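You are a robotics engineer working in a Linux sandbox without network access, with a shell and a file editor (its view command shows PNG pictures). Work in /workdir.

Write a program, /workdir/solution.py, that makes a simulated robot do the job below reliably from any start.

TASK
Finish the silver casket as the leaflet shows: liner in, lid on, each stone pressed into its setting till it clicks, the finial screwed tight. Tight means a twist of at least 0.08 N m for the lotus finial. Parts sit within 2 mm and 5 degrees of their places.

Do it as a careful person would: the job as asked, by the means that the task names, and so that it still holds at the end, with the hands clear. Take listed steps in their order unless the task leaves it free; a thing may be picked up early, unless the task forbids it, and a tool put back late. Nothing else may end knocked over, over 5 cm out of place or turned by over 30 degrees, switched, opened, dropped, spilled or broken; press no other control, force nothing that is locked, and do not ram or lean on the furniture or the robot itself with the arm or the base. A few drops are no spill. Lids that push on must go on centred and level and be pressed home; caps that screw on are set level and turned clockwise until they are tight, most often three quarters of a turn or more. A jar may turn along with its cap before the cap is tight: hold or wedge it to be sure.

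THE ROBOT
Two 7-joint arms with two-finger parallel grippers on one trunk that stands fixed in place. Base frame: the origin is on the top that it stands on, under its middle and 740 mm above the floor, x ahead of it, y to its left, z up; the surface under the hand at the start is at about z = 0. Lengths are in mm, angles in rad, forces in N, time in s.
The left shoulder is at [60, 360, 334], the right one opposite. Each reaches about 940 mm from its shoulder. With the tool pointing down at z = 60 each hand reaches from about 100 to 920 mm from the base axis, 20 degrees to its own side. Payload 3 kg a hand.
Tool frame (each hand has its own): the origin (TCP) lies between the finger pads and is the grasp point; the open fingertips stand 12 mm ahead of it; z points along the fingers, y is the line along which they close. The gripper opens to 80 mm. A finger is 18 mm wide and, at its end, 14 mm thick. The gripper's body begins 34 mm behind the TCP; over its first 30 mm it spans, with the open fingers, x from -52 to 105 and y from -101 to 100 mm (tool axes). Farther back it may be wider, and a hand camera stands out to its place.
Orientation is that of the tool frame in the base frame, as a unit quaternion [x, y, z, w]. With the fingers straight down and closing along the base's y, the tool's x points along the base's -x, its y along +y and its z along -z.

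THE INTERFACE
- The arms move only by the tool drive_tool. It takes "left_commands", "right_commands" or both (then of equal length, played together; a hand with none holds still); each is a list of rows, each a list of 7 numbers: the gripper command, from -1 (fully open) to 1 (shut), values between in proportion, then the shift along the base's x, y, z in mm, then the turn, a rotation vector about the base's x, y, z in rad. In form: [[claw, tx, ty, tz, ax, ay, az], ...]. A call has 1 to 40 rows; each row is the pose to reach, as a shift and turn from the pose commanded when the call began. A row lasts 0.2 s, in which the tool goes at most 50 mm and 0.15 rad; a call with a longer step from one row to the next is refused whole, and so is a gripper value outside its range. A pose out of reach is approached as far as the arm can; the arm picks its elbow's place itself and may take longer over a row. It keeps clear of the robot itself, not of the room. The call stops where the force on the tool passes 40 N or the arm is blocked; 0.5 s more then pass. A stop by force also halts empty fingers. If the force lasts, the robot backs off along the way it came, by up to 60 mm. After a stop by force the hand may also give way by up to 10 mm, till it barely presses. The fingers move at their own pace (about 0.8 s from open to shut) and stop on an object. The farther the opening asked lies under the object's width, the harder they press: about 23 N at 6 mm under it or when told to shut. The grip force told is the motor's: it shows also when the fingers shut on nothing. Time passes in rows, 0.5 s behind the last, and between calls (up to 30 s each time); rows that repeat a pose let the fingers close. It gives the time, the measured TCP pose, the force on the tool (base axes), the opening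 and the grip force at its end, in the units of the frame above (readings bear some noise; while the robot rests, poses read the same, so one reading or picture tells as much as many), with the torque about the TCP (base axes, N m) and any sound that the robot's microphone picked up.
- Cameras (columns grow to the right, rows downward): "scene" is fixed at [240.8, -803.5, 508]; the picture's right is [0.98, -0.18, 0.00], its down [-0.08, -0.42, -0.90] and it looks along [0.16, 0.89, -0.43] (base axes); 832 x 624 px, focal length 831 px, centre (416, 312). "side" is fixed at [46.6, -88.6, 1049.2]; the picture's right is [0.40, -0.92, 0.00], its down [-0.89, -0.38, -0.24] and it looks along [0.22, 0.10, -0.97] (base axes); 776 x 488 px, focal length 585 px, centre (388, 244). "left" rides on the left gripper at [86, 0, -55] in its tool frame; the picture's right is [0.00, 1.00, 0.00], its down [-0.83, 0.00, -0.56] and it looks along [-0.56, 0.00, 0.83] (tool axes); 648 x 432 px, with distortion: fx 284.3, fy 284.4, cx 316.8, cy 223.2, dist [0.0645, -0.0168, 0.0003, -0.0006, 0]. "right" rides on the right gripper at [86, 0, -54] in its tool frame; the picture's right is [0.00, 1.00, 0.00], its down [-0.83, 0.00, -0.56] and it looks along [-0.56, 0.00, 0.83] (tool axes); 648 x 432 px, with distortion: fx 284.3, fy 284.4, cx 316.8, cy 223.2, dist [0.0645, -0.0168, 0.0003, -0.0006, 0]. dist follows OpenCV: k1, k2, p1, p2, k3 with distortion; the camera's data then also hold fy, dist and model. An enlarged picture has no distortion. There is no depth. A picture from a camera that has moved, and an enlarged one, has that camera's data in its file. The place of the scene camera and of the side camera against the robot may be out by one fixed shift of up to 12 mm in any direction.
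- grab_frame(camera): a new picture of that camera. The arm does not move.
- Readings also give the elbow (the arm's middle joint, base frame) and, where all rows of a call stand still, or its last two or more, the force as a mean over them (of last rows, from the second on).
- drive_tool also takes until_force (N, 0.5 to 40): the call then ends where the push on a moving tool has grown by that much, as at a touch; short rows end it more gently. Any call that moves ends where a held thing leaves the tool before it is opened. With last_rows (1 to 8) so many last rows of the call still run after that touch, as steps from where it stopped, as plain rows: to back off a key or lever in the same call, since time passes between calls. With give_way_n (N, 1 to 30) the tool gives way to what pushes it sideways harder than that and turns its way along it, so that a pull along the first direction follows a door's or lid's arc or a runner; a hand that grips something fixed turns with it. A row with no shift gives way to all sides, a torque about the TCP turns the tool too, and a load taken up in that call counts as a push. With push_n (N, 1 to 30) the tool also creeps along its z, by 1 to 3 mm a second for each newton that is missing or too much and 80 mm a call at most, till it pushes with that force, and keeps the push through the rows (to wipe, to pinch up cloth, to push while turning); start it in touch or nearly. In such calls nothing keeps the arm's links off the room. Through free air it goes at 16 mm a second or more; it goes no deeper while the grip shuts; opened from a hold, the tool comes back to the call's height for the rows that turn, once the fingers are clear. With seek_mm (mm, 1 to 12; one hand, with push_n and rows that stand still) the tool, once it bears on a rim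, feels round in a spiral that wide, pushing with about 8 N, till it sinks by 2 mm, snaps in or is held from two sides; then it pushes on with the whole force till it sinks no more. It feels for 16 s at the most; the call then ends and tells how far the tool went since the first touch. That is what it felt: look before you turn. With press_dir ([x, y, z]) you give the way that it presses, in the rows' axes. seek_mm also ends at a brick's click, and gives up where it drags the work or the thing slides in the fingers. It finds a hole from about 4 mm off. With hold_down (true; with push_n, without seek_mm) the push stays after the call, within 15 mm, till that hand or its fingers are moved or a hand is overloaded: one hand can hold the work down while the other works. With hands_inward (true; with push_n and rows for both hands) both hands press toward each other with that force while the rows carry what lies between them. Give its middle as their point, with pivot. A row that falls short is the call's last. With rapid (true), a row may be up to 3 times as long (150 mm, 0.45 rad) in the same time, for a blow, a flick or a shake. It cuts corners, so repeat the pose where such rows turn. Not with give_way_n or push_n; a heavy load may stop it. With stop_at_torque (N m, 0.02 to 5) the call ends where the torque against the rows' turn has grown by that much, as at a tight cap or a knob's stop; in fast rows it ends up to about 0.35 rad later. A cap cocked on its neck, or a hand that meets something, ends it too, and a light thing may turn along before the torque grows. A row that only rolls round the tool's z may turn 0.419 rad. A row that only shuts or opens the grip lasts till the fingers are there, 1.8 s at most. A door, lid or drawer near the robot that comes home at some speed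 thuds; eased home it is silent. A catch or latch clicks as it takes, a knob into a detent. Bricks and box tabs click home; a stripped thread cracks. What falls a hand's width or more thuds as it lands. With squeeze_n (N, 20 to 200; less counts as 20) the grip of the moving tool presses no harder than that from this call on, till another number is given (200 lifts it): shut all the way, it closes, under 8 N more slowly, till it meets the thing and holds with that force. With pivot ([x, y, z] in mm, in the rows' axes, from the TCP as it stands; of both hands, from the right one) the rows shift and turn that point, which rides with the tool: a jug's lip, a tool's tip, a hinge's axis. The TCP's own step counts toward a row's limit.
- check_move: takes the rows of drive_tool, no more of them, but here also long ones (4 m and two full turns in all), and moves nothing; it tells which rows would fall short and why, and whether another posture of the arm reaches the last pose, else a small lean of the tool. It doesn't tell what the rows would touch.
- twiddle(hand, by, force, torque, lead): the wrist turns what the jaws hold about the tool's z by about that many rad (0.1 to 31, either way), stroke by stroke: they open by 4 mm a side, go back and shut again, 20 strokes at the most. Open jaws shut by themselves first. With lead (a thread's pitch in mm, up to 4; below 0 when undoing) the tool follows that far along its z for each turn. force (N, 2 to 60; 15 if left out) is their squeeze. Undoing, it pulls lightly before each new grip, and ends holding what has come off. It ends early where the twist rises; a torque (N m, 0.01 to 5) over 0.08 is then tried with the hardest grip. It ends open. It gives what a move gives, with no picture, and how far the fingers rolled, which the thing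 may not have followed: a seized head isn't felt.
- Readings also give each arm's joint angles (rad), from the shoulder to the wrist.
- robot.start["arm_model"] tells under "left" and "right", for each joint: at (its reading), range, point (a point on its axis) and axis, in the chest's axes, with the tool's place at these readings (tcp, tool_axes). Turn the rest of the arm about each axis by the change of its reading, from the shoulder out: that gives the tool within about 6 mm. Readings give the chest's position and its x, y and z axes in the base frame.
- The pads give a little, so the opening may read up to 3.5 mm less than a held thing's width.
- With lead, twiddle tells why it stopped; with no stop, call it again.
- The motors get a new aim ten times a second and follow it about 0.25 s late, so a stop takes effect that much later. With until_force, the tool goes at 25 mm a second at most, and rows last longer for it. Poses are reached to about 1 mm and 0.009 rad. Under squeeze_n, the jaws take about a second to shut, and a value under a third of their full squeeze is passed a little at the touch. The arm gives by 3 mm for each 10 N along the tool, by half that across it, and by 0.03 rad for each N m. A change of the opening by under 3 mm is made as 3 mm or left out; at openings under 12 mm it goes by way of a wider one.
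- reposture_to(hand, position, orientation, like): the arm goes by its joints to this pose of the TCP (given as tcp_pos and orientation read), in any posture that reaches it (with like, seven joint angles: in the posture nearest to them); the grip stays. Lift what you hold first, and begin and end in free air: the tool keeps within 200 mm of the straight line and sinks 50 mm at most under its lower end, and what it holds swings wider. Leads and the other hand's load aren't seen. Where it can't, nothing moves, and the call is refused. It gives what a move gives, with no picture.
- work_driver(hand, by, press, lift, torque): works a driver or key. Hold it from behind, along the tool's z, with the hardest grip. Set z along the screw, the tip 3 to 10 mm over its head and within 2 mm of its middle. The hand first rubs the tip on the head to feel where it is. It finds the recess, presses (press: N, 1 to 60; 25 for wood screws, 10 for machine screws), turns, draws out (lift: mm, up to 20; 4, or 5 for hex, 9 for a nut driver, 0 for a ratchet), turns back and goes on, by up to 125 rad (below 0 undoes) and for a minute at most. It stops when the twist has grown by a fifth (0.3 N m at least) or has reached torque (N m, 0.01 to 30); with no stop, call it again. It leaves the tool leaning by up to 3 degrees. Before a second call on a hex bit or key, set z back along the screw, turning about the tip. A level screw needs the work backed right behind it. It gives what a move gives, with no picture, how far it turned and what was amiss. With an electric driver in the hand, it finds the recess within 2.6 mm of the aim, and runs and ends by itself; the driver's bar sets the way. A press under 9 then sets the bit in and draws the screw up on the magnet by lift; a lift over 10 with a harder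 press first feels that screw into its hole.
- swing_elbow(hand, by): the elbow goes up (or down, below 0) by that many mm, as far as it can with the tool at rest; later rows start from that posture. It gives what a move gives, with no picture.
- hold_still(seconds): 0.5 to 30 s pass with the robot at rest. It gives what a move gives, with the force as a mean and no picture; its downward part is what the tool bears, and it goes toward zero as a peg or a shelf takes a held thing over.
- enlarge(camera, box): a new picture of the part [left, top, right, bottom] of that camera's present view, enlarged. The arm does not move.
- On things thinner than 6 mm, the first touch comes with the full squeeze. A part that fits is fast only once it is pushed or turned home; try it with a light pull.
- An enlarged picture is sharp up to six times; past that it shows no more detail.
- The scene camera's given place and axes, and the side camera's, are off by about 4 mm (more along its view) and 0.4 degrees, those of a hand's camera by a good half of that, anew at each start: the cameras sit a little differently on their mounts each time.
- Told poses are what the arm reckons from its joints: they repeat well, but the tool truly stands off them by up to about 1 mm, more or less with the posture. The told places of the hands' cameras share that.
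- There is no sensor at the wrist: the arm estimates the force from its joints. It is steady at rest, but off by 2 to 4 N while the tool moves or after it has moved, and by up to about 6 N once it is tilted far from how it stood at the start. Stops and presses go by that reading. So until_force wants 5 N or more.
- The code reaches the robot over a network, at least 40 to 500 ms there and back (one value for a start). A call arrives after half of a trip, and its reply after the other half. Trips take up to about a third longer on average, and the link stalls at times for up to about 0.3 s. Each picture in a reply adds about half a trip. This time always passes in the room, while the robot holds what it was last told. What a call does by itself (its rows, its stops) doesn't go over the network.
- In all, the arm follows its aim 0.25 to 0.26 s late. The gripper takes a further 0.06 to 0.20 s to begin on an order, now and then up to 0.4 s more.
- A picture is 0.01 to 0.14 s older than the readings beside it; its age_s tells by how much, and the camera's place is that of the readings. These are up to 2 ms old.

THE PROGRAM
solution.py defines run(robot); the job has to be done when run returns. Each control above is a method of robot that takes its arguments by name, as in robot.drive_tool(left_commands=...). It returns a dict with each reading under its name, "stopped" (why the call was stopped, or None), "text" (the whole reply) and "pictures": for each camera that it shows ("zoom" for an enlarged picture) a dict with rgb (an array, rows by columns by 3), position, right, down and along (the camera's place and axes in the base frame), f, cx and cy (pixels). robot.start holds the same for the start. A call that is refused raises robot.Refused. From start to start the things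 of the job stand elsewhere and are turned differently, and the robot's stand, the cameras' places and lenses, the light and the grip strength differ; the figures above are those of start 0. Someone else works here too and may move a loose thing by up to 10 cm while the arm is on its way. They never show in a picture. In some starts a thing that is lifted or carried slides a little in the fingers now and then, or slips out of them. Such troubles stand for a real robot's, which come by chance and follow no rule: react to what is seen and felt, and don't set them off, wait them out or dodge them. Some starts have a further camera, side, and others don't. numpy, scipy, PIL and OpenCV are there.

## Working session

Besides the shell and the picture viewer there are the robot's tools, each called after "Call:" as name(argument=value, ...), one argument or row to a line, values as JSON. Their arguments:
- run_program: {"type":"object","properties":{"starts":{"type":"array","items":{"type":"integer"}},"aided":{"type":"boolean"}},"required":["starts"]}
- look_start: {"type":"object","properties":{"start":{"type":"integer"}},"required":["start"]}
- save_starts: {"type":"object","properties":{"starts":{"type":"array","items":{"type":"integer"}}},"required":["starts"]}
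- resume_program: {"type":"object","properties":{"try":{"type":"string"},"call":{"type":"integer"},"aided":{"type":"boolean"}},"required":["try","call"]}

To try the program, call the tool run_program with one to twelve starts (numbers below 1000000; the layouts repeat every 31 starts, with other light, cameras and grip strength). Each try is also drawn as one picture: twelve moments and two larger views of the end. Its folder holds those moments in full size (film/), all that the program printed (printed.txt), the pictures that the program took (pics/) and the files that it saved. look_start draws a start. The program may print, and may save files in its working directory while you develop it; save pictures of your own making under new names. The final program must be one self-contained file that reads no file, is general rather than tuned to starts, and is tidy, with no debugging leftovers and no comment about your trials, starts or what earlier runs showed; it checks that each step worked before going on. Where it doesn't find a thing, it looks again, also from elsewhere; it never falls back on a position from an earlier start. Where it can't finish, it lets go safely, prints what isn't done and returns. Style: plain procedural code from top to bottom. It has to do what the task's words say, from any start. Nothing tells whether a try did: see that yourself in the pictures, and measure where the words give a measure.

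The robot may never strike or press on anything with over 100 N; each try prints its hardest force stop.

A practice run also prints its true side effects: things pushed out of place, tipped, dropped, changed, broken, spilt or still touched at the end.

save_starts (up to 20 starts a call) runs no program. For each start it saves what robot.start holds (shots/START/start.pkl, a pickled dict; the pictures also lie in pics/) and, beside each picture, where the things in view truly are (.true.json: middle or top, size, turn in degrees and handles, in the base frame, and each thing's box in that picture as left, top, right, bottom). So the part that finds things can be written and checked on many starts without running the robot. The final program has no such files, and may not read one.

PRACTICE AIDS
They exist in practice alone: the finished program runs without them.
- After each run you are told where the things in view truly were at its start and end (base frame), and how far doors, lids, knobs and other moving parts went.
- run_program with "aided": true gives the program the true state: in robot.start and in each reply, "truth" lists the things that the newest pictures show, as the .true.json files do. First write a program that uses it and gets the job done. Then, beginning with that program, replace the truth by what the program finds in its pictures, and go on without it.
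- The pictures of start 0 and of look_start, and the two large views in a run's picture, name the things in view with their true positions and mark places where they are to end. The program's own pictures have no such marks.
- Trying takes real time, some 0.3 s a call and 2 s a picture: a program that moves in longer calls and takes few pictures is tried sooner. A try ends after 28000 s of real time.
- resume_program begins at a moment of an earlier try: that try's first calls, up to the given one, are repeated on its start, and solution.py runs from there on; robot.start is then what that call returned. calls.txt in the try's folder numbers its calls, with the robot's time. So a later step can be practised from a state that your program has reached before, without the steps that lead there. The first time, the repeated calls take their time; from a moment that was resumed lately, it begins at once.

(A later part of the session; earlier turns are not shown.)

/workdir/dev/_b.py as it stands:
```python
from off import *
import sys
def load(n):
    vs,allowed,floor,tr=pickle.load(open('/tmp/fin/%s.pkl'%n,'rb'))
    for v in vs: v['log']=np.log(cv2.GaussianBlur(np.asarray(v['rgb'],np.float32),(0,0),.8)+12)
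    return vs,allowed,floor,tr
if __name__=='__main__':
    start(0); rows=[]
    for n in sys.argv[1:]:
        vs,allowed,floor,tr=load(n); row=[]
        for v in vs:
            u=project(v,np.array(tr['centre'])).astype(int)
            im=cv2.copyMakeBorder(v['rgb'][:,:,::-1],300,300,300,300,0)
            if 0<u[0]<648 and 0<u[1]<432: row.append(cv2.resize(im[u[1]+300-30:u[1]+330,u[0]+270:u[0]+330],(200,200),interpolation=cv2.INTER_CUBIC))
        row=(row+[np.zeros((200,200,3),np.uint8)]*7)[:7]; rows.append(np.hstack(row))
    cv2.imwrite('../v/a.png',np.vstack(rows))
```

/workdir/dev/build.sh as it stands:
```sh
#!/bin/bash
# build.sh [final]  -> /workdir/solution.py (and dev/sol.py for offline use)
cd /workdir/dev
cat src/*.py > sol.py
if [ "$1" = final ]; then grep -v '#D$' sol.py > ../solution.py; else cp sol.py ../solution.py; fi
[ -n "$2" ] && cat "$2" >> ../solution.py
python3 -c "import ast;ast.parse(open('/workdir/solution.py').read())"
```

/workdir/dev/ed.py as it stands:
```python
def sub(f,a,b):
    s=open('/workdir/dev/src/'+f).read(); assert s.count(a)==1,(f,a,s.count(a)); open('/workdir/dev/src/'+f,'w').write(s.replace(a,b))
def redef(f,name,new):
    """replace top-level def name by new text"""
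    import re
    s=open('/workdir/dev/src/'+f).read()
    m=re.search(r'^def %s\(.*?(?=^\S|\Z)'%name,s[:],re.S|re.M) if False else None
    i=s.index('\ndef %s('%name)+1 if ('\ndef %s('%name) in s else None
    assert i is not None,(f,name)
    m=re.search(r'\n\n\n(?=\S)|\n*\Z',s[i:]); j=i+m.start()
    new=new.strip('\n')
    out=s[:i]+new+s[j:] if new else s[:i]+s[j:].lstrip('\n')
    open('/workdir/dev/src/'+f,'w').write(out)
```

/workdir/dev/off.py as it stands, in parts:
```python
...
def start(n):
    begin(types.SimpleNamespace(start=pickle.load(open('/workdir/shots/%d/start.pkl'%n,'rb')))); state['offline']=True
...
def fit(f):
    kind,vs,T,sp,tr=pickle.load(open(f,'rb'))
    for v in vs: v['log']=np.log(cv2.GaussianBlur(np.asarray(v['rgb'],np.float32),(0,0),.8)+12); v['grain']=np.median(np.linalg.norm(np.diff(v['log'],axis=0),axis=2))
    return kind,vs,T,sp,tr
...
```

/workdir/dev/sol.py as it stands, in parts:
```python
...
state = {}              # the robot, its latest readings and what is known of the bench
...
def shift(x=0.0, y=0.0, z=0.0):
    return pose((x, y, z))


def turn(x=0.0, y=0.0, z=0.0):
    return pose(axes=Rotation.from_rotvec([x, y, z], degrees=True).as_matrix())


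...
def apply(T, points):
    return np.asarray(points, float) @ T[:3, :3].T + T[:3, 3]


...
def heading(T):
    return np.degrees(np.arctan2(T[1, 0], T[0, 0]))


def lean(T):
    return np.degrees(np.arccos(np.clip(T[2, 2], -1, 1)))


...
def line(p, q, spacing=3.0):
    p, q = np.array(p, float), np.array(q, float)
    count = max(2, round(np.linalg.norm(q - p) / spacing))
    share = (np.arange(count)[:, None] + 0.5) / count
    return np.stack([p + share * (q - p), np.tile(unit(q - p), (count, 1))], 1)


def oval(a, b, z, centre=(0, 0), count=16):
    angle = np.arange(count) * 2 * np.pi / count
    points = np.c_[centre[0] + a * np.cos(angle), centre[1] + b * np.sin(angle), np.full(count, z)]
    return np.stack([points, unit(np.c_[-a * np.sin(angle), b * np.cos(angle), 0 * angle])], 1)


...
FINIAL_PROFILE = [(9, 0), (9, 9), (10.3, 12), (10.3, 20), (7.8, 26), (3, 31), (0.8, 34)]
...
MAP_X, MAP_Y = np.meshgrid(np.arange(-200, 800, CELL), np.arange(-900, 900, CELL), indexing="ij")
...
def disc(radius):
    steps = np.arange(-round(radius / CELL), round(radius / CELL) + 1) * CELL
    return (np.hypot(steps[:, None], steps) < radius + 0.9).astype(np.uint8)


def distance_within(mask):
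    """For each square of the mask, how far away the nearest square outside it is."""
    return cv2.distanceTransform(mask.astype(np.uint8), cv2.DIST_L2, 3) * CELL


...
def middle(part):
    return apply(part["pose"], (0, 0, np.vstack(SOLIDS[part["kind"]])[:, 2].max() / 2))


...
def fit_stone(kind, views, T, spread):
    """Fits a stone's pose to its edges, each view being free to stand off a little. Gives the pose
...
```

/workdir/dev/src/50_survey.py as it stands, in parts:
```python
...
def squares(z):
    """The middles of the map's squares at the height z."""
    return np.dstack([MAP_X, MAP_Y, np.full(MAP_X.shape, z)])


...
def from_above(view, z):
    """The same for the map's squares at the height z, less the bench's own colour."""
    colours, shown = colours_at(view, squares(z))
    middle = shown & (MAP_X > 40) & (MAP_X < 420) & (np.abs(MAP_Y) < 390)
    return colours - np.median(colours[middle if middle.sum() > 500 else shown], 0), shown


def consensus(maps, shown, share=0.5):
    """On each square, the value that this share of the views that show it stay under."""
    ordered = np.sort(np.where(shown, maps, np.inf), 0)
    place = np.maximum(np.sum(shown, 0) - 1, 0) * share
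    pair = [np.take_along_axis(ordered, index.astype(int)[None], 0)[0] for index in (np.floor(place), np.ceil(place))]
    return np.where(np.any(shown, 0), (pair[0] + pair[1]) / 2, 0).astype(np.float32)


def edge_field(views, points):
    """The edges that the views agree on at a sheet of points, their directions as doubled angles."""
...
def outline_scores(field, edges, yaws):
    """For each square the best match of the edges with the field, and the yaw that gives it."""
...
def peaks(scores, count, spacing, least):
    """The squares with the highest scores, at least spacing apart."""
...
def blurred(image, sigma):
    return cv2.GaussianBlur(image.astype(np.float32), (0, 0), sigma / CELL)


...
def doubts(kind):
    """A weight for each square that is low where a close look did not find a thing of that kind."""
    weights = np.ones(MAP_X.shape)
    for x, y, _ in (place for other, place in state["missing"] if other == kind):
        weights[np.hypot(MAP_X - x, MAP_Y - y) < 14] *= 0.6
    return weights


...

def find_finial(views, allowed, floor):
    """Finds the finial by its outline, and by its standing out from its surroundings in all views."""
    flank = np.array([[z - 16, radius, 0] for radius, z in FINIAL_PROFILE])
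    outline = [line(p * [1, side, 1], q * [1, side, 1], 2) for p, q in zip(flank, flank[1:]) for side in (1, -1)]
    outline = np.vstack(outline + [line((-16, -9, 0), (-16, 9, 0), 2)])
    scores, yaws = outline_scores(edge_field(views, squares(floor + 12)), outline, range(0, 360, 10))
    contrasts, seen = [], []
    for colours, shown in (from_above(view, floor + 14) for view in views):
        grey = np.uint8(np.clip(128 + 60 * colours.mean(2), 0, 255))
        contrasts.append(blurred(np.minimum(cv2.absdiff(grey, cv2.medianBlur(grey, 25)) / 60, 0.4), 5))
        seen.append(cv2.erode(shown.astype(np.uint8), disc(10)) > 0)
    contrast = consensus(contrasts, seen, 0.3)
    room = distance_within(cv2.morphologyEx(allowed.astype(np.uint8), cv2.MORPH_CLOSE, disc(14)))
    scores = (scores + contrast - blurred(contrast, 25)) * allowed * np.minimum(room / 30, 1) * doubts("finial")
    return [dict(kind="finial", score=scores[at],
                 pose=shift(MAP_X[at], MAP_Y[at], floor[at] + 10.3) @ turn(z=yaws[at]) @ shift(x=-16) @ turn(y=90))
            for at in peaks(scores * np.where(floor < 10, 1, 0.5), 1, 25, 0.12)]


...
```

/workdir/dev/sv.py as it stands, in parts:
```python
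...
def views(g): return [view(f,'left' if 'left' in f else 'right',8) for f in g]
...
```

```bash
cd /workdir/dev; cat > _a.py <<'EOF'
from ed import *
redef('50_survey.py','find_finial','''
def excess(image, limit):
    """How far each square exceeds the middling value of its surroundings, up to that limit either way."""
    levels = np.uint8(np.clip(128 + 24 * image / limit, 0, 255))
    return limit * np.clip((levels - cv2.medianBlur(levels, 25).astype(np.float32)) / 24, -1, 1)


def find_finial(views, allowed, floor):
    """Finds the finial by its outline, lying or standing, and by its silver standing out in all views."""
    flank = np.array([[z - 16, radius, 0] for radius, z in FINIAL_PROFILE])
    outline = [line(p * [1, side, 1], q * [1, side, 1], 2) for p, q in zip(flank, flank[1:]) for side in (1, -1)]
    outline = np.vstack(outline + [line((-16, -9, 0), (-16, 9, 0), 2)])
    lying, yaws = outline_scores(edge_field(views, squares(floor + 12)), outline, range(0, 360, 10))
    standing, _ = outline_scores(edge_field(views, squares(floor + 15)), oval(10.3, 10.3, 0, count=32), [0])
    greys, blues, seen = [], [], []
    for colours, shown in (from_above(view, floor + 14) for view in views):
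        greys.append(blurred(np.abs(excess(colours.mean(2), 0.4)), 5))
        blues.append(blurred(excess(colours[..., 2] - colours[..., 0], 0.15), 5))
        seen.append(cv2.erode(shown.astype(np.uint8), disc(10)) > 0)
    silver = consensus(greys, seen, 0.3) + 2.5 * consensus(blues, seen, 0.3)
    room = distance_within(cv2.morphologyEx(allowed.astype(np.uint8), cv2.MORPH_CLOSE, disc(14)))
    weights = allowed * np.minimum(room / 30, 1) * np.where(np.sum(seen, 0) > 1, 1, 0.75) * doubts("finial")
    scores = (np.maximum(lying, standing) + silver - blurred(silver, 25)) * weights
    return [dict(kind="finial", score=scores[at], pose=shift(MAP_X[at], MAP_Y[at], floor[at]) @ (
                 shift(z=10.3) @ turn(z=yaws[at]) @ shift(x=-16) @ turn(y=90) if lying[at] > standing[at] else np.eye(4)))
            for at in peaks(scores * np.where(floor < 10, 1, 0.5), 1, 25, 0.12)]
''')
EOF
python3 _a.py; ./build.sh dev; cat > _e.py <<'EOF'
from _b import *
start(0); state['missing']=[]
for f in sorted(glob.glob('/tmp/fin/*.npz')):
    n=os.path.basename(f)[:-4]; vs,allowed,floor,tr=load(n)
    if n.startswith('045') and int(n.split('_')[-1])>3: continue
    p=find_finial(vs,allowed,floor)[0]; e=np.hypot(*(middle(p)-tr['centre'])[:2])
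    print(n[2:].replace('start',''),'%.2f'%p['score'],round(e),'UP' if lean(p['pose'])<45 else '', '<<<<' if e>8 else '',end=' | ')
EOF
timeout 570 python3 _e.py
```

```text
7_32_0 1.05 2   | 7_33_0 0.96 2   | 7_33_1 0.94 1   | 7_34_0 1.10 3   | 7_34_1 1.14 2   | 7_34_2 1.10 3   | 7_35_0 1.01 1   | 7_36_0 1.04 0   | 7_37_0 1.05 1   | 7_37_1 1.15 1   | 7_39_0 0.97 1   | 7_40_0 0.63 1   | 7_40_1 0.57 199  <<<< | 7_41_0 1.08 3   | 7_43_0 1.04 3   | 7_43_1 1.10 3   | 7_58_0 1.03 1   | 7_58_1 1.11 1   | 7_58_2 1.03 1   | 9_42_0 1.13 5   | 9_45_0 1.18 1   | 9_45_1 0.88 1   | 9_45_2 1.09 145  <<<< | 9_45_3 1.08 33  <<<< | 9_47_0 1.11 3   | 9_48_0 1.11 2   | 9_50_0 1.10 1   | 9_50_1 1.09 2   | 9_90_0 1.17 1   | 5_49_0 0.58 1   | 5_49_1 0.60 3   | 5_49_2 0.57 3   | 5_49_3 0.60 2   | 5_56_0 0.63 5   | 5_56_1 0.65 4   | 5_56_2 0.64 3   | 5_56_3 0.65 3   | 5_57_0 1.03 1   | 5_57_1 1.08 1   | 5_57_2 1.04 1   | 5_57_3 1.06 1   | 7_60_0 1.11 1   | 7_60_1 1.05 3   | 7_61_0 1.08 1   | 7_61_1 1.05 1   | 7_61_2 1.07 1   | 7_62_0 1.10 1   | 7_62_1 1.10 1   | 7_63_0 1.07 3   | 7_63_1 1.11 1   | 7_64_0 1.08 1   | 7_64_1 1.08 1   | 7_65_0 1.04 3   | 7_66_0 1.02 1   | 7_67_0 1.08 2   | 9_68_0 0.97 3   | 9_68_1 1.09 1   | 9_68_2 0.97 3   | 9_69_0 1.08 1   | 9_69_1 1.18 3   | 9_69_2 1.08 1   | 9_69_3 1.12 16  <<<< | 9_69_4 0.73 1 UP  | 9_70_0 1.02 1   | 9_71_0 0.53 1   | 9_71_1 0.59 1   | 9_72_0 1.10 2   | 9_72_1 1.09 3   | 9_73_0 1.12 3   | 9_73_1 1.13 3   | 9_74_0 1.00 1   | 9_76_0 1.04 1   | 
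```

Call:
run_program(
  starts=[77,78,79,80,81,82,83,84],
  aided=true,
)

```text
start 77: the program ran to its end; ended at 1725 s after 1136 calls; force stops 0; side effects: none; picture: runs/051_start77/film.png
truly, at the start (base frame, mm): velvet liner middle [390.0, 66.0, 14.0], turned 44.0 degrees; casket lid middle [374.0, 241.0, 16.0], turned 28.0 degrees; oval turquoise middle [311.0, -305.0, 6.0], turned 71.0 degrees; oval turquoise middle [209.0, -123.0, 14.0], turned -2.0 degrees; square amethyst middle [400.0, -138.0, 5.0], turned 70.0 degrees; square amethyst middle [166.0, -190.0, 5.0], turned 108.0 degrees; round garnet middle [444.0, -166.0, 5.0], turned -27.0 degrees; round garnet middle [400.0, -79.0, 5.0], turned -114.0 degrees; round garnet middle [235.0, -236.0, 13.0], turned -30.0 degrees; round garnet middle [400.0, -46.0, 5.0], turned -80.0 degrees; lotus finial middle [121.0, -171.0, 11.0], turned -45.0 degrees; leaflet middle [600.0, -75.0, 133.0], turned -94.0 degrees; leaflet middle [564.0, -560.0, 133.0], turned -90.0 degrees; teal-stone link middle [353.0, -392.0, 25.0], turned -90.0 degrees; teal-stone link middle [293.0, -392.0, 25.0], turned -90.0 degrees; link rest middle [290.0, -392.0, 7.0], turned -90.0 degrees
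truly, at the end (base frame, mm): velvet liner middle [264.0, 9.0, 30.0], turned -90.0 degrees; casket lid middle [264.0, 9.0, 62.0], turned -90.0 degrees; oval turquoise middle [264.0, -22.0, 62.0], turned 90.0 degrees; oval turquoise middle [264.0, 40.0, 62.0], turned -89.0 degrees; square amethyst middle [236.0, 9.0, 61.0], turned 90.0 degrees; square amethyst middle [292.0, 9.0, 61.0], turned 90.0 degrees; round garnet middle [235.0, -37.0, 61.0], turned -110.0 degrees; round garnet middle [235.0, 55.0, 61.0], turned 90.0 degrees; round garnet middle [293.0, -37.0, 61.0], turned -30.0 degrees; round garnet middle [293.0, 55.0, 61.0], turned -102.0 degrees; lotus finial middle [264.0, 9.0, 87.0], turned -157.0 degrees; teal-stone link middle [353.0, -392.0, 25.0], turned -90.0 degrees; teal-stone link middle [293.0, -392.0, 25.0], turned -90.0 degrees; leaflet middle [600.0, -75.0, 133.0], turned -94.0 degrees

start 78: the program ran to its end; ended at 1641 s after 1074 calls; force stops 0; side effects: none; picture: runs/051_start78/film.png
truly, at the start (base frame, mm): velvet liner middle [380.0, 195.0, 14.0], turned 102.0 degrees; casket lid middle [347.0, 329.0, 16.0], turned 9.0 degrees; oval turquoise middle [152.0, -110.0, 6.0], turned 161.0 degrees; oval turquoise middle [287.0, 199.0, 6.0], turned 4.0 degrees; square amethyst middle [118.0, -4.0, 5.0], turned 38.0 degrees; square amethyst middle [323.0, -182.0, 13.0], turned 41.0 degrees; round garnet middle [366.0, 30.0, 5.0], turned -40.0 degrees; round garnet middle [185.0, 38.0, 5.0], turned -114.0 degrees; round garnet middle [413.0, -178.0, 5.0], turned -10.0 degrees; round garnet middle [428.0, -18.0, 5.0], turned -70.0 degrees; lotus finial middle [343.0, -228.0, 11.0], turned 91.0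 degrees; leaflet middle [564.0, -510.0, 133.0], turned -90.0 degrees; teal-stone link middle [353.0, -342.0, 25.0], turned -90.0 degrees; leaflet middle [562.0, 18.0, 133.0], turned -90.0 degrees; teal-stone link middle [293.0, -342.0, 25.0], turned -90.0 degrees; link rest middle [290.0, -342.0, 7.0], turned -90.0 degrees
truly, at the end (base frame, mm): velvet liner middle [263.0, 60.0, 30.0], turned -90.0 degrees; casket lid middle [263.0, 60.0, 62.0], turned -90.0 degrees; oval turquoise middle [263.0, 29.0, 62.0], turned 90.0 degrees; oval turquoise middle [263.0, 91.0, 62.0], turned -91.0 degrees; square amethyst middle [235.0, 60.0, 61.0], turned -90.0 degrees; square amethyst middle [291.0, 60.0, 61.0], turned 90.0 degrees; round garnet middle [292.0, 14.0, 61.0], turned -44.0 degrees; round garnet middle [234.0, 14.0, 61.0], turned 91.0 degrees; round garnet middle [292.0, 106.0, 61.0], turned 35.0 degrees; round garnet middle [234.0, 106.0, 61.0], turned 40.0 degrees; lotus finial middle [263.0, 60.0, 87.0], turned -74.0 degrees; teal-stone link middle [353.0, -342.0, 25.0], turned -90.0 degrees; leaflet middle [564.0, -510.0, 133.0], turned -90.0 degrees; teal-stone link middle [293.0, -342.0, 25.0], turned -90.0 degrees; link rest middle [290.0, -342.0, 7.0], turned -90.0 degrees

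start 79: the program ran to its end; ended at 1419 s after 949 calls; force stops 0; side effects: none; picture: runs/051_start79/film.png
truly, at the start (base frame, mm): velvet liner middle [391.0, 204.0, 14.0], turned 43.0 degrees; casket lid middle [198.0, 275.0, 16.0], turned -37.0 degrees; oval turquoise middle [363.0, 37.0, 6.0], turned 179.0 degrees; oval turquoise middle [134.0, 15.0, 6.0], turned -74.0 degrees; square amethyst middle [404.0, -69.0, 5.0], turned -150.0 degrees; square amethyst middle [140.0, -78.0, 5.0], turned 59.0 degrees; round garnet middle [266.0, -141.0, 13.0], turned -104.0 degrees; round garnet middle [411.0, 21.0, 5.0], turned -168.0 degrees; round garnet middle [488.0, -138.0, 5.0], turned 85.0 degrees; round garnet middle [245.0, -245.0, 5.0], turned -147.0 degrees; lotus finial middle [387.0, -219.0, 11.0], turned 158.0 degrees; leaflet middle [564.0, -510.0, 133.0], turned -90.0 degrees; leaflet middle [607.0, 113.0, 133.0], turned -86.0 degrees; teal-stone link middle [353.0, -342.0, 25.0], turned -90.0 degrees; teal-stone link middle [293.0, -342.0, 25.0], turned -90.0 degrees; link rest middle [290.0, -342.0, 7.0], turned -90.0 degrees
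truly, at the end (base frame, mm): velvet liner middle [263.0, 60.0, 30.0], turned -90.0 degrees; casket lid middle [263.0, 61.0, 62.0], turned -89.0 degrees; oval turquoise middle [263.0, 30.0, 62.0], turned 91.0 degrees; oval turquoise middle [262.0, 92.0, 62.0], turned -90.0 degrees; square amethyst middle [235.0, 60.0, 61.0], turned -179.0 degrees; square amethyst middle [291.0, 61.0, 61.0], turned -89.0 degrees; round garnet middle [292.0, 15.0, 61.0], turned 131.0 degrees; round garnet middle [234.0, 14.0, 61.0], turned -168.0 degrees; round garnet middle [233.0, 106.0, 61.0], turned -124.0 degrees; round garnet middle [291.0, 107.0, 61.0], turned 131.0 degrees; lotus finial middle [263.0, 61.0, 87.0], turned -32.0 degrees; teal-stone link middle [353.0, -342.0, 25.0], turned -90.0 degrees; leaflet middle [564.0, -510.0, 133.0], turned -90.0 degrees; leaflet middle [607.0, 113.0, 133.0], turned -86.0 degrees; teal-stone link middle [293.0, -342.0, 25.0], turned -90.0 degrees

start 80: the program ran to its end; ended at 1728 s after 1189 calls; force stops 0; side effects: none; picture: runs/051_start80/film.png
truly, at the start (base frame, mm): velvet liner middle [337.0, 210.0, 14.0], turned -104.0 degrees; casket lid middle [231.0, 372.0, 16.0], turned 12.0 degrees; oval turquoise middle [172.0, -179.0, 6.0], turned 37.0 degrees; oval turquoise middle [362.0, -6.0, 14.0], turned -107.0 degrees; square amethyst middle [310.0, 86.0, 5.0], turned -79.0 degrees; square amethyst middle [176.0, 280.0, 5.0], turned -25.0 degrees; round garnet middle [295.0, -225.0, 5.0], turned 174.0 degrees; round garnet middle [413.0, -122.0, 5.0], turned -94.0 degrees; round garnet middle [409.0, -181.0, 5.0], turned -10.0 degrees; round garnet middle [226.0, -125.0, 13.0],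 turned -103.0 degrees; lotus finial middle [307.0, -49.0, 19.0], turned -56.0 degrees; leaflet middle [500.0, 170.0, 133.0], turned -89.0 degrees; leaflet middle [514.0, -460.0, 133.0], turned -90.0 degrees; teal-stone link middle [303.0, -292.0, 25.0], turned -90.0 degrees; teal-stone link middle [243.0, -292.0, 25.0], turned -90.0 degrees; link rest middle [240.0, -292.0, 7.0], turned -90.0 degrees
truly, at the end (base frame, mm): velvet liner middle [214.0, 109.0, 30.0], turned 90.0 degrees; casket lid middle [213.0, 109.0, 62.0], turned -89.0 degrees; oval turquoise middle [213.0, 140.0, 62.0], turned 90.0 degrees; oval turquoise middle [214.0, 78.0, 62.0], turned -89.0 degrees; square amethyst middle [241.0, 110.0, 61.0], turned 91.0 degrees; square amethyst middle [185.0, 109.0, 61.0], turned 1.0 degrees; round garnet middle [185.0, 63.0, 61.0], turned 89.0 degrees; round garnet middle [242.0, 156.0, 61.0], turned 23.0 degrees; round garnet middle [184.0, 155.0, 61.0], turned 171.0 degrees; round garnet middle [243.0, 64.0, 61.0], turned 107.0 degrees; lotus finial middle [213.0, 109.0, 87.0], turned -106.0 degrees; leaflet middle [500.0, 170.0, 133.0], turned -89.0 degrees; leaflet middle [514.0, -460.0, 133.0], turned -90.0 degrees; teal-stone link middle [303.0, -292.0, 25.0], turned -90.0 degrees; teal-stone link middle [243.0, -292.0, 25.0], turned -90.0 degrees

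start 81: the program ran to its end; ended at 1772 s after 1199 calls; force stops 0; side effects: none; picture: runs/051_start81/film.png
truly, at the start (base frame, mm): velvet liner middle [99.0, 152.0, 14.0], turned -87.0 degrees; casket lid middle [214.0, 372.0, 16.0], turned 39.0 degrees; oval turquoise middle [415.0, 193.0, 6.0], turned -42.0 degrees; oval turquoise middle [154.0, -192.0, 6.0], turned -63.0 degrees; square amethyst middle [398.0, 131.0, 5.0], turned -49.0 degrees; square amethyst middle [419.0, -5.0, 5.0], turned 40.0 degrees; round garnet middle [286.0, -173.0, 5.0], turned -169.0 degrees; round garnet middle [147.0, -2.0, 5.0], turned 92.0 degrees; round garnet middle [247.0, -61.0, 13.0], turned -33.0 degrees; lotus finial middle [435.0, -127.0, 11.0], turned -147.0 degrees; leaflet middle [583.0, 6.0, 133.0], turned -90.0 degrees
truly, at the end (base frame, mm): velvet liner middle [262.0, 110.0, 30.0], turned -90.0 degrees; casket lid middle [263.0, 110.0, 62.0], turned 91.0 degrees; oval turquoise middle [262.0, 141.0, 62.0], turned -89.0 degrees; oval turquoise middle [263.0, 79.0, 62.0], turned 91.0 degrees; square amethyst middle [291.0, 110.0, 61.0], turned 1.0 degrees; square amethyst middle [235.0, 109.0, 61.0], turned -180.0 degrees; round garnet middle [234.0, 63.0, 61.0], turned 107.0 degrees; round garnet middle [291.0, 156.0, 61.0], turned 117.0 degrees; round garnet middle [292.0, 64.0, 61.0], turned -50.0 degrees; round garnet middle [233.0, 155.0, 61.0], turned 92.0 degrees; lotus finial middle [263.0, 110.0, 87.0], turned -33.0 degrees; leaflet middle [564.0, -460.0, 133.0], turned -90.0 degrees; teal-stone link middle [353.0, -292.0, 25.0], turned -90.0 degrees; teal-stone link middle [293.0, -292.0, 25.0], turned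 -90.0 degrees; link rest middle [290.0, -292.0, 7.0], turned -90.0 degrees

start 82: the program ran to its end; ended at 1963 s after 1219 calls; force stops 0; side effects: none; picture: runs/051_start82/film.png
truly, at the start (base frame, mm): velvet liner middle [164.0, 190.0, 14.0], turned 70.0 degrees; casket lid middle [401.0, 262.0, 16.0], turned -52.0 degrees; oval turquoise middle [301.0, 136.0, 6.0], turned -155.0 degrees; oval turquoise middle [123.0, -46.0, 6.0], turned -37.0 degrees; square amethyst middle [112.0, -136.0, 5.0], turned 14.0 degrees; square amethyst middle [142.0, 70.0, 5.0], turned -143.0 degrees; round garnet middle [256.0, -291.0, 5.0], turned 108.0 degrees; round garnet middle [318.0, -274.0, 5.0], turned -90.0 degrees; round garnet middle [141.0, -4.0, 5.0], turned 175.0 degrees; round garnet middle [88.0, -94.0, 5.0], turned -163.0 degrees; lotus finial middle [218.0, -306.0, 11.0], turned -75.0 degrees; leaflet middle [564.0, -560.0, 133.0], turned -90.0 degrees; teal-stone link middle [353.0, -392.0, 25.0], turned -90.0 degrees; leaflet middle [542.0, -43.0, 133.0], turned -89.0 degrees; teal-stone link middle [293.0, -392.0, 25.0], turned -90.0 degrees; link rest middle [290.0, -392.0, 7.0], turned -90.0 degrees
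truly, at the end (base frame, mm): velvet liner middle [264.0, 9.0, 30.0], turned -90.0 degrees; casket lid middle [263.0, 10.0, 62.0], turned -89.0 degrees; oval turquoise middle [263.0, 41.0, 62.0], turned 90.0 degrees; oval turquoise middle [264.0, -21.0, 62.0], turned -89.0 degrees; square amethyst middle [291.0, 10.0, 61.0], turned 91.0 degrees; square amethyst middle [235.0, 9.0, 61.0], turned -179.0 degrees; round garnet middle [235.0, -37.0, 61.0], turned 63.0 degrees; round garnet middle [234.0, 55.0, 61.0], turned 159.0 degrees; round garnet middle [292.0, 56.0, 61.0], turned -29.0 degrees; round garnet middle [293.0, -36.0, 61.0], turned -139.0 degrees; lotus finial middle [263.0, 10.0, 87.0], turned 99.0 degrees; teal-stone link middle [353.0, -392.0, 25.0], turned -90.0 degrees; teal-stone link middle [293.0, -392.0, 25.0], turned -90.0 degrees; leaflet middle [542.0, -43.0, 133.0], turned -89.0 degrees

start 83: the program ran to its end; ended at 1894 s after 1113 calls; force stops 0; side effects: none; picture: runs/051_start83/film.png
truly, at the start (base frame, mm): velvet liner middle [379.0, 175.0, 14.0], turned 174.0 degrees; casket lid middle [386.0, 377.0, 16.0], turned -22.0 degrees; oval turquoise middle [383.0, -224.0, 6.0], turned -108.0 degrees; oval turquoise middle [35.0, -107.0, 6.0], turned -131.0 degrees; square amethyst middle [123.0, 101.0, 5.0], turned -18.0 degrees; square amethyst middle [427.0, -211.0, 5.0], turned 148.0 degrees; round garnet middle [374.0, 70.0, 5.0], turned 33.0 degrees; round garnet middle [377.0, -118.0, 13.0], turned 68.0 degrees; round garnet middle [292.0, -263.0, 5.0], turned -131.0 degrees; round garnet middle [173.0, -2.0, 5.0], turned -140.0 degrees; lotus finial middle [173.0, -250.0, 11.0], turned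 -130.0 degrees; leaflet middle [578.0, 19.0, 133.0], turned -95.0 degrees; teal-stone link middle [353.0, -342.0, 25.0], turned -90.0 degrees; leaflet middle [564.0, -510.0, 133.0], turned -90.0 degrees; teal-stone link middle [293.0, -342.0, 25.0], turned -90.0 degrees; link rest middle [290.0, -342.0, 7.0], turned -90.0 degrees
truly, at the end (base frame, mm): velvet liner middle [264.0, 59.0, 30.0], turned -90.0 degrees; casket lid middle [263.0, 59.0, 62.0], turned -89.0 degrees; oval turquoise middle [263.0, 28.0, 62.0], turned -90.0 degrees; oval turquoise middle [263.0, 90.0, 62.0], turned -92.0 degrees; square amethyst middle [235.0, 59.0, 61.0], turned -179.0 degrees; square amethyst middle [291.0, 59.0, 61.0], turned -90.0 degrees; round garnet middle [293.0, 13.0, 61.0], turned 28.0 degrees; round garnet middle [235.0, 13.0, 61.0], turned 81.0 degrees; round garnet middle [234.0, 105.0, 61.0], turned 100.0 degrees; round garnet middle [292.0, 105.0, 61.0], turned -111.0 degrees; lotus finial middle [263.0, 59.0, 87.0], turned -142.0 degrees; teal-stone link middle [353.0, -342.0, 25.0], turned -90.0 degrees; leaflet middle [564.0, -510.0, 133.0], turned -90.0 degrees; teal-stone link middle [293.0, -342.0, 25.0], turned -90.0 degrees; link rest middle [290.0, -342.0, 7.0], turned -90.0 degrees

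start 84: the program ran to its end; ended at 1347 s after 921 calls; force stops 0; side effects: none; picture: runs/051_start84/film.png
truly, at the start (base frame, mm): velvet liner middle [228.0, 329.0, 14.0], turned -93.0 degrees; casket lid middle [143.0, 490.0, 16.0], turned 170.0 degrees; oval turquoise middle [119.0, 179.0, 6.0], turned -35.0 degrees; oval turquoise middle [163.0, 203.0, 6.0], turned 151.0 degrees; square amethyst middle [382.0, -158.0, 5.0], turned -134.0 degrees; square amethyst middle [150.0, -62.0, 5.0], turned 13.0 degrees; round garnet middle [367.0, 125.0, 5.0], turned 91.0 degrees; round garnet middle [431.0, 167.0, 5.0], turned -101.0 degrees; round garnet middle [399.0, -44.0, 5.0], turned 76.0 degrees; round garnet middle [476.0, -69.0, 5.0], turned -157.0 degrees; lotus finial middle [391.0, 313.0, 11.0], turned 85.0 degrees; leaflet middle [560.0, 202.0, 133.0], turned -92.0 degrees; teal-stone link middle [353.0, -242.0, 25.0], turned -90.0 degrees; leaflet middle [564.0, -410.0, 133.0], turned -90.0 degrees; sorting board middle [283.0, -25.0, 4.0], turned -90.0 degrees
truly, at the end (base frame, mm): velvet liner middle [262.0, 160.0, 30.0], turned -90.0 degrees; casket lid middle [262.0, 161.0, 62.0], turned 91.0 degrees; oval turquoise middle [263.0, 130.0, 62.0], turned -89.0 degrees; oval turquoise middle [262.0, 192.0, 62.0], turned 88.0 degrees; square amethyst middle [290.0, 161.0, 61.0], turned -179.0 degrees; square amethyst middle [234.0, 161.0, 61.0], turned 1.0 degrees; round garnet middle [234.0, 115.0, 61.0], turned 149.0 degrees; round garnet middle [233.0, 207.0, 61.0], turned 65.0 degrees; round garnet middle [292.0, 115.0, 61.0], turned -163.0 degrees; round garnet middle [291.0, 207.0, 61.0], turned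 -4.0 degrees; lotus finial middle [262.0, 161.0, 87.0], turned 120.0 degrees; leaflet middle [560.0, 202.0, 133.0], turned -92.0 degrees; leaflet middle [564.0, -410.0, 133.0], turned -90.0 degrees; teal-stone link middle [353.0, -242.0, 25.0], turned -90.0 degrees; teal-stone link middle [293.0, -242.0, 25.0], turned -90.0 degrees
```

```bash
cd /workdir; cat dev/sum.sh; dev/sum.sh 051; grep -h "in hand turquoise" runs/051_*/trace.txt; sed -n '1,200p' runs/051_start77/printed.txt
```

```text
#!/bin/bash
# sum.sh RUN : counts of notable trace events
for d in /workdir/runs/$1_start*; do t=$d/trace.txt; [ -f $t ] || continue
echo "$(basename $d) surv $(grep -c '] survey' $t) slip $(grep -c 'slipped' $t) down $(grep -c 'put down' $t) travelfail $(grep -c 'travel failed' $t) noswing $(grep -c 'no clear swing' $t) refused $(grep -c 'swing refused' $t) short $(grep -c 'fell short' $t) pressF $(grep -c 'pressed False' $t) blocked $(grep -c 'blocked\|grip lost' $t) None $(grep -c 'plan.*None' $t) slid>1.6 $(awk '/ slid /{v=$NF<0?-$NF:$NF; if(v>=1.6)n++}END{print n+0}' $t) thud $(grep -c 'thud' $t) pop $(grep -c 'pop' $t) maxpress $(awk '/pressed/{gsub(/[][]/," "); if($NF>m)m=$NF}END{print m}' $t)"
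done
051_start77 surv 4 slip 2 down 5 travelfail 0 noswing 6 refused 0 short 0 pressF 0 blocked 2 None 0 slid>1.6 0 thud 2 pop 0 maxpress 16.1
051_start78 surv 2 slip 1 down 7 travelfail 0 noswing 4 refused 1 short 0 pressF 0 blocked 0 None 0 slid>1.6 1 thud 0 pop 0 maxpress 15.3
051_start79 surv 3 slip 1 down 3 travelfail 0 noswing 3 refused 4 short 0 pressF 0 blocked 0 None 0 slid>1.6 0 thud 1 pop 0 maxpress 16.5
051_start80 surv 4 slip 1 down 8 travelfail 0 noswing 4 refused 2 short 0 pressF 0 blocked 1 None 0 slid>1.6 0 thud 0 pop 0 maxpress 18.4
051_start81 surv 4 slip 2 down 7 travelfail 1 noswing 6 refused 7 short 0 pressF 0 blocked 0 None 0 slid>1.6 0 thud 1 pop 0 maxpress 16.4
051_start82 surv 4 slip 2 down 5 travelfail 0 noswing 3 refused 5 short 0 pressF 0 blocked 0 None 0 slid>1.6 0 thud 1 pop 0 maxpress 17.1
051_start83 surv 3 slip 1 down 6 travelfail 0 noswing 9 refused 1 short 0 pressF 0 blocked 0 None 0 slid>1.6 0 thud 0 pop 0 maxpress 22.1
051_start84 surv 2 slip 1 down 3 travelfail 2 noswing 1 refused 2 short 0 pressF 0 blocked 0 None 0 slid>1.6 0 thud 0 pop 0 maxpress 18.8
[533] in hand turquoise turned 4.49 slid -0.79
[702] in hand turquoise turned 1.11 slid -0.32
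[811] in hand turquoise turned 0.91 slid 0.08
[290] in hand turquoise turned 10.68 slid 1.0
[354] in hand turquoise turned 0.76 slid 1.84
[405] in hand turquoise turned 1.06 slid 0.91
[512] in hand turquoise turned 0.63 slid 0.26
[353] in hand turquoise turned 1.49 slid 0.89
[422] in hand turquoise turned 1.83 slid 0.57
[560] in hand turquoise turned 13.44 slid 0.4
[625] in hand turquoise turned 1.74 slid 0.47
[748] in hand turquoise turned 1.11 slid 1.18
[291] in hand turquoise turned 1.4 slid -0.78
[443] in hand turquoise turned 1.13 slid 0.03
[384] in hand turquoise turned 1.95 slid 0.89
[561] in hand turquoise turned 10.24 slid -0.49
[624] in hand turquoise turned 1.12 slid 0.04
[467] in hand turquoise turned 1.71 slid 0.17
[572] in hand turquoise turned 0.65 slid -0.42
[371] in hand turquoise turned 1.32 slid -0.51
[464] in hand turquoise turned 0.89 slid -0.22
```

View /workdir/runs/051_start80/film.png

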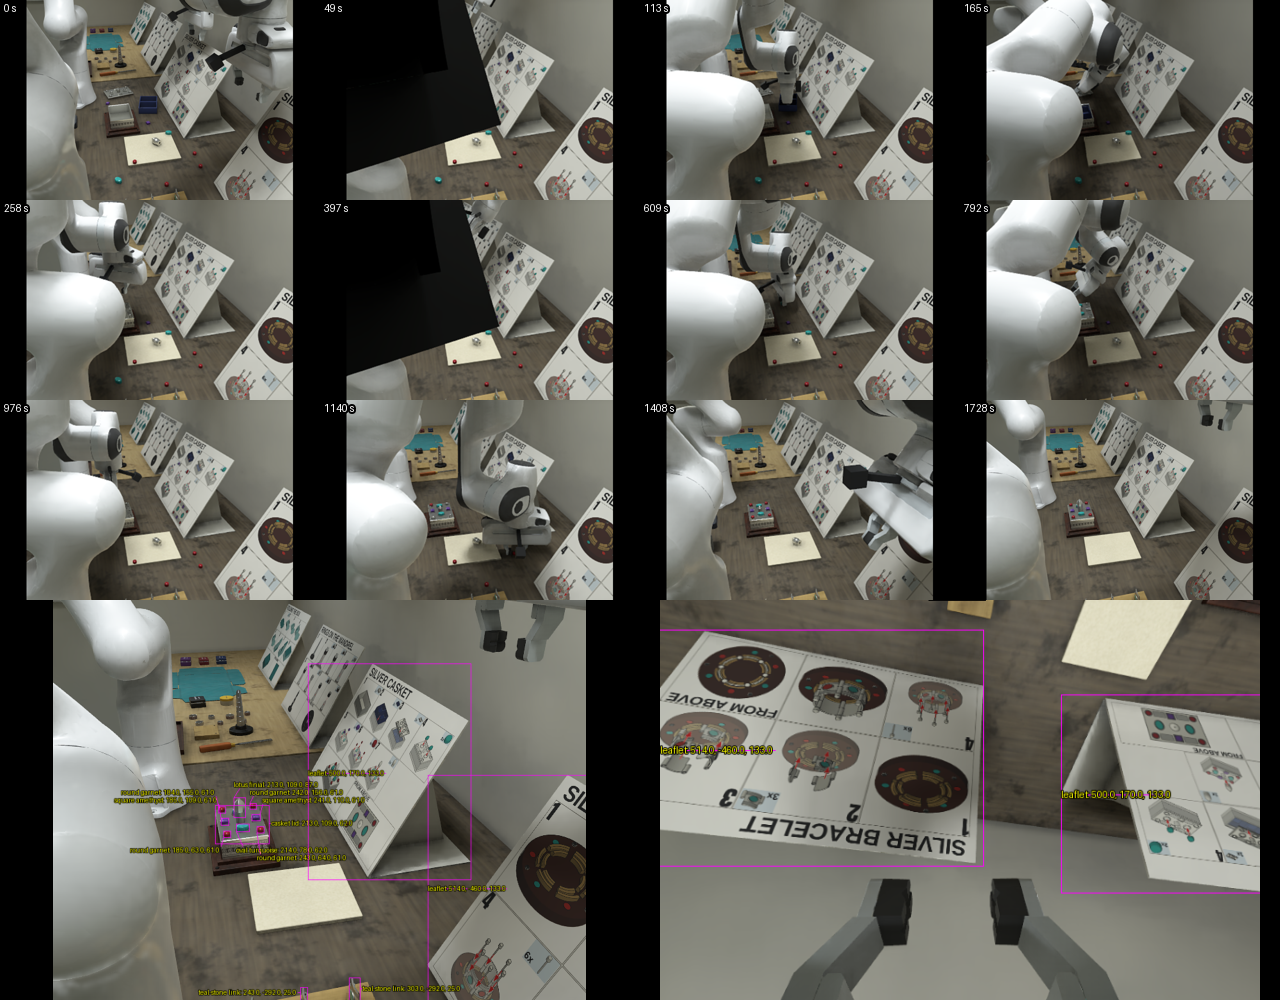

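```bash
cd /workdir; for s in 77 78 79 80 81 82 83 84; do echo == $s; grep -B4 "slipped" runs/051_start$s/trace.txt | grep -v "swivel\|^--\|truth err\|shape\| stone " | cut -c1-170; done; cd dev; cat > _e.py <<'EOF'
from off import *
start(0)
for f in sorted(glob.glob('/workdir/runs/051_*/fit_*held_turquoise.pkl')):
    kind,vs,T,sp,tr=fit(f); t=min([t for t in tr if 'turq' in t['name']],key=lambda t:np.linalg.norm(t['centre']-T[:3,3]))
    F=fit_stone(kind,vs,T,[0.8, 0.8, 0.4, 0.3, 0.3, 6])[0]
    print(f[18:36],'true turn %.1f'%((t['yaw']-heading(T)+45)%90-45),'tilt',t['tilt'],'exp lean %.1f'%lean(T),'fit %.1f'%((heading(F)-heading(T)+45)%90-45),'off',np.round(t['centre']-apply(T,(0,0,5.5)),1))
EOF
python3 _e.py
```

```text
== 77
[281] plan turquoise [ 209.98 -122.53   13.63] ('l', 4.6, False, 268, 0, 0, 26)
[297] gripped turquoise width 13.8 off [0.24 0.02 0.05]
[300] ways down [(-1.8, 408, 116), (-1.8, 408, 116), (-1.8, 408, 116), (-0.8, 408, 116)] 4
[306] !! reposture_to thud stopped (left hand): the held thing left the tool; the commanded pose is now the measured one
[306] slipped
[533] in hand turquoise turned 4.49 slid -0.79
[533] ways down [(-2.9, 332, 182), (-2.9, 388, 172), (-2.9, 388, 172), (-2.9, 388, 172)] 4
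[540] !! reposture_to thud stopped (right hand): the held thing left the tool; the commanded pose is now the measured one
[540] slipped
== 78
[1280] plan finial [ 309.78 -122.1    18.2 ] ('l', 7.9, False, 219, -27, 55, 31)
[1298] gripped finial width 19.8 off [-0.09  0.37  0.2 ]
[1301] !! drive_tool None stopped in row 3 (left hand): the held thing left the tool; the commanded pose is now the measured o
[1301] slipped
== 79
[1011] plan garnet [ 264.44 -141.49   12.72] ('l', 0.2, True, 225, 0, 0, 22)
[1026] gripped garnet width 10.5 off [ 0.15  0.49 -0.28]
[1032] !! reposture_to thud stopped (left hand): the held thing left the tool; the commanded pose is now the measured one
[1032] slipped
== 80
[347] plan turquoise [155.7  -23.86   5.68] ('r', 9.0, False, 193, 0, 0, 31)
[358] gripped turquoise width 19.9 off [-0.11 -0.23 -0.1 ]
[360] !! drive_tool None stopped in row 3 (right hand): the held thing left the tool; the commanded pose is now the measured 
[360] slipped
== 81
[682] gripped amethyst width 12.2 off [-0.1  -0.29  0.09]
[685] ways down [(-2.5, 333, 274), (-2.4, 393, 244), (-2.4, 392, 245), (-0.5, 273, 296)] 4
[688] swing refused right [332.5  274.17 150.  ] [1.01 0.93 0.1  1.09 0.26 1.52 0.67] it found no way there; nothing moved
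[697] !! drive_tool thud stopped in row 4 (right hand): the held thing left the tool; the commanded pose is now the measured 
[697] slipped
[1395] plan finial [330.8  276.13  10.48] ('r', 7.5, False, 199, -27, 55, 31)
[1408] gripped finial width 19.7 off [0.08 0.09 0.07]
[1411] !! drive_tool None stopped in row 3 (right hand): the held thing left the tool; the commanded pose is now the measured 
[1411] slipped
== 82
[1426] plan finial [436.93 275.23  10.2 ] ('l', 8.9, False, 222, -33, 55, 31)
[1438] gripped finial width 20.0 off [-0.45 -0.04  0.11]
[1441] ways down [(2.1, 376, 237), (2.3, 427, 233), (2.6, 389, 187), (2.6, 382, 175)] 4
[1446] !! drive_tool None stopped in row 3 (left hand): the held thing left the tool; the commanded pose is now the measured o
[1446] slipped
[1514] plan finial [436.61 273.5    9.68] ('l', 9.6, False, 223, -27, 55, 31)
[1527] gripped finial width 20.0 off [-0.24  0.07  0.01]
[1530] ways down [(2.2, 373, 239), (2.3, 427, 231), (2.6, 387, 185), (2.7, 382, 176)] 4
[1537] !! reposture_to thud stopped (left hand): the held thing left the tool; the commanded pose is now the measured one
[1537] slipped
== 83
[1440] in hand finial [0.52 0.14 0.48] 0.77
[1452] finial down [0.39 0.75 6.89]
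[1476] !! twiddle None the grip shut on nothing
[1476] slipped
== 84
[547] gripped amethyst width 11.8 off [-0.11  0.08  0.46]
[551] !! drive_tool None stopped in row 3 (right hand): the held thing left the tool; the commanded pose is now the measured 
[551] slipped
start77/fit_0533_0 true turn 3.9 tilt 1 exp lean 0.8 fit 4.6 off [-0.9 -1.  -1.1]
start77/fit_0701_0 true turn 0.5 tilt 1 exp lean 0.7 fit -0.1 off [-1.2 -1.  -0.4]
start77/fit_0810_0 true turn -0.2 tilt 1 exp lean 0.0 fit -0.4 off [-0.9 -0.9 -0.6]
start78/fit_0290_0 true turn 11.9 tilt 0 exp lean 0.0 fit 10.6 off [-0.8  2.1 -1.3]
start78/fit_0354_0 true turn 0.3 tilt 0 exp lean 0.3 fit 0.8 off [-0.8  1.7  0.2]
start78/fit_0405_0 true turn -0.1 tilt 1 exp lean 0.0 fit 0.3 off [-0.8  1.1 -0.3]
start78/fit_0511_0 true turn -0.1 tilt 1 exp lean 0.0 fit 0.7 off [ 0.7 -0.  -0.2]
start79/fit_0353_0 true turn 0.3 tilt 1 exp lean 0.1 fit 0.7 off [1.1 2.3 0.9]
start79/fit_0422_0 true turn -0.8 tilt 0 exp lean 0.0 fit 0.7 off [ 1.1  2.2 -0.2]
start80/fit_0560_0 true turn -12.6 tilt 1 exp lean 0.2 fit -13.9 off [-0.3  3.1 -1.3]
start80/fit_0625_0 true turn 0.0 tilt 1 exp lean 0.0 fit -1.9 off [-0.4  1.8 -0. ]
start80/fit_0747_0 true turn 0.2 tilt 1 exp lean 0.6 fit 0.4 off [-0.5  3.3  0.2]
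start81/fit_0291_0 true turn 0.0 tilt 0 exp lean 0.0 fit -0.5 off [ 0.1 -1.6 -0.9]
start81/fit_0443_0 true turn 0.5 tilt 1 exp lean 0.7 fit -0.9 off [ 0.1 -1.2 -0.8]
start82/fit_0383_0 true turn 0.2 tilt 1 exp lean 0.8 fit -1.3 off [-1.   1.5 -0.6]
start82/fit_0561_0 true turn -11.0 tilt 1 exp lean 0.6 fit -10.6 off [-1.7  0.4  0.5]
start82/fit_0624_0 true turn -0.3 tilt 1 exp lean 0.0 fit 0.3 off [-1.4  0.6  1.2]
start83/fit_0467_0 true turn -0.2 tilt 0 exp lean 0.6 fit -0.2 off [1.  0.6 0.3]
start83/fit_0572_0 true turn -1.5 tilt 1 exp lean 0.4 fit 0.3 off [-0.2 -0.7 -0.5]
start84/fit_0370_0 true turn 0.2 tilt 1 exp lean 0.0 fit -0.7 off [ 0.3 -2.3  0.2]
start84/fit_0464_0 true turn 0.0 tilt 1 exp lean 0.0 fit 0.2 off [ 0.5 -1.4 -0.3]
```

```bash
cd /workdir; cat dev/tr.sh; dev/tr.sh 051_start83 1400 1900 190 | grep -v swivel
```

```text
#!/bin/bash
# tr.sh RUN from to [width]
awk -F'[][]' -v a=$2 -v b=$3 '$2>=a && $2<=b' /workdir/runs/$1/trace.txt | grep -v "${SKIP:-  press\|survey\|truth err}" | sed 's/  */ /g; s/\[ /[/g; s/ \]/]/g' | sed -E "s/(plans [a-z]+ \[\([^)]*\)).*/\1/" | cut -c1-${4:-150}
[1415] shape finial [367.35 210.18 -0.06 -1.73 1.] [0.87]
[1415] finial scores [2.88, 2.11, 2.0, 1.95, 1.93, 1.91]
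[1415] plan finial [367.06 210.11 16.94] ('r', 0.0, True, 195, 0, 0, 31)
[1428] gripped finial width 19.8 off [-0.18 -0.22 0.06]
[1440] shape lid [263.38 57.13 46.16 89.95 0.2] [0.81]
[1440] in hand finial [0.52 0.14 0.48] 0.77
[1452] finial down [0.39 0.75 6.89]
[1476] !! twiddle None the grip shut on nothing
[1476] slipped
[1520] plan finial [94.17 77.02 10.3] ('r', 16.4, False, 280, -20, -20, 31)
[1547] shape finial [89.85 94.4 9.97 -64.67 89.21] [0.93]
[1547] finial scores [2.82, 2.8, 2.5, 2.36, 2.34, 2.29]
[1547] plan finial [93.61 77.83 10.21] ('r', 16.0, False, 283, -20, -20, 31)
[1565] gripped finial width 19.8 off [0.3 0.43 0.2]
[1568] ways down [(6.8, 379, 210), (6.9, 111, 141), (6.9, 301, 279), (7.0, 261, 241)] 20
[1599] put down [369.29 219.52 10.3 49.55 90.] tilt -20
[1599] plan finial [382.22 208.49 10.3] ('r', 9.3, False, 140, -20, 55, 31)
[1617] shape finial [367.38 217.91 10.41 163.49 91.21] [0.86]
[1617] finial scores [2.72, 2.7, 2.69, 2.53, 2.42, 2.3]
[1617] plan finial [380.35 206.93 10.05] ('r', 9.5, False, 140, -20, 55, 31)
[1632] gripped finial width 19.8 off [0.03 0.25 0.06]
[1635] ways down [(0.6, 399, 158), (0.9, 270, 244), (0.9, 310, 278), (1.8, 217, 224)] 4
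[1653] put down [400.26 151.5 0. -80.68 0.] tilt 55
[1653] plan finial [400.26 151.5 17.] ('r', 0.3, True, 150, 0, 0, 30)
[1669] shape finial [399.23 154.68 0.14 -4.23 1.] [0.82]
[1669] finial scores [2.79, 2.19, 2.13, 2.04, 1.99, 1.95]
[1669] plan finial [398.98 154.83 17.13] ('r', 0.3, True, 150, 0, 0, 31)
[1682] gripped finial width 19.8 off [-0.09 0.18 -0.23]
[1695] shape lid [263.77 57.54 46.38 89.92 0.23] [0.87]
[1695] in hand finial [-1.86 -0.05 -0.58] 0.9
[1708] finial down [0.33 1.84 4.25]
[1750] twist 12.6 12.6 None [263.2 59.3 94.8] 31.9
[1802] twist 12.6 12.6 None [263.5 59.1 92.7] 31.9
[1870] twist 12.6 11.85 the twist at the wrist rose to the torque asked for [264.3 59. 89.9] 32.1
[1883] twist 12.6 0.04 the twist at the wrist rose to the torque asked for [264.3 58.6 90.1] 32.3
```

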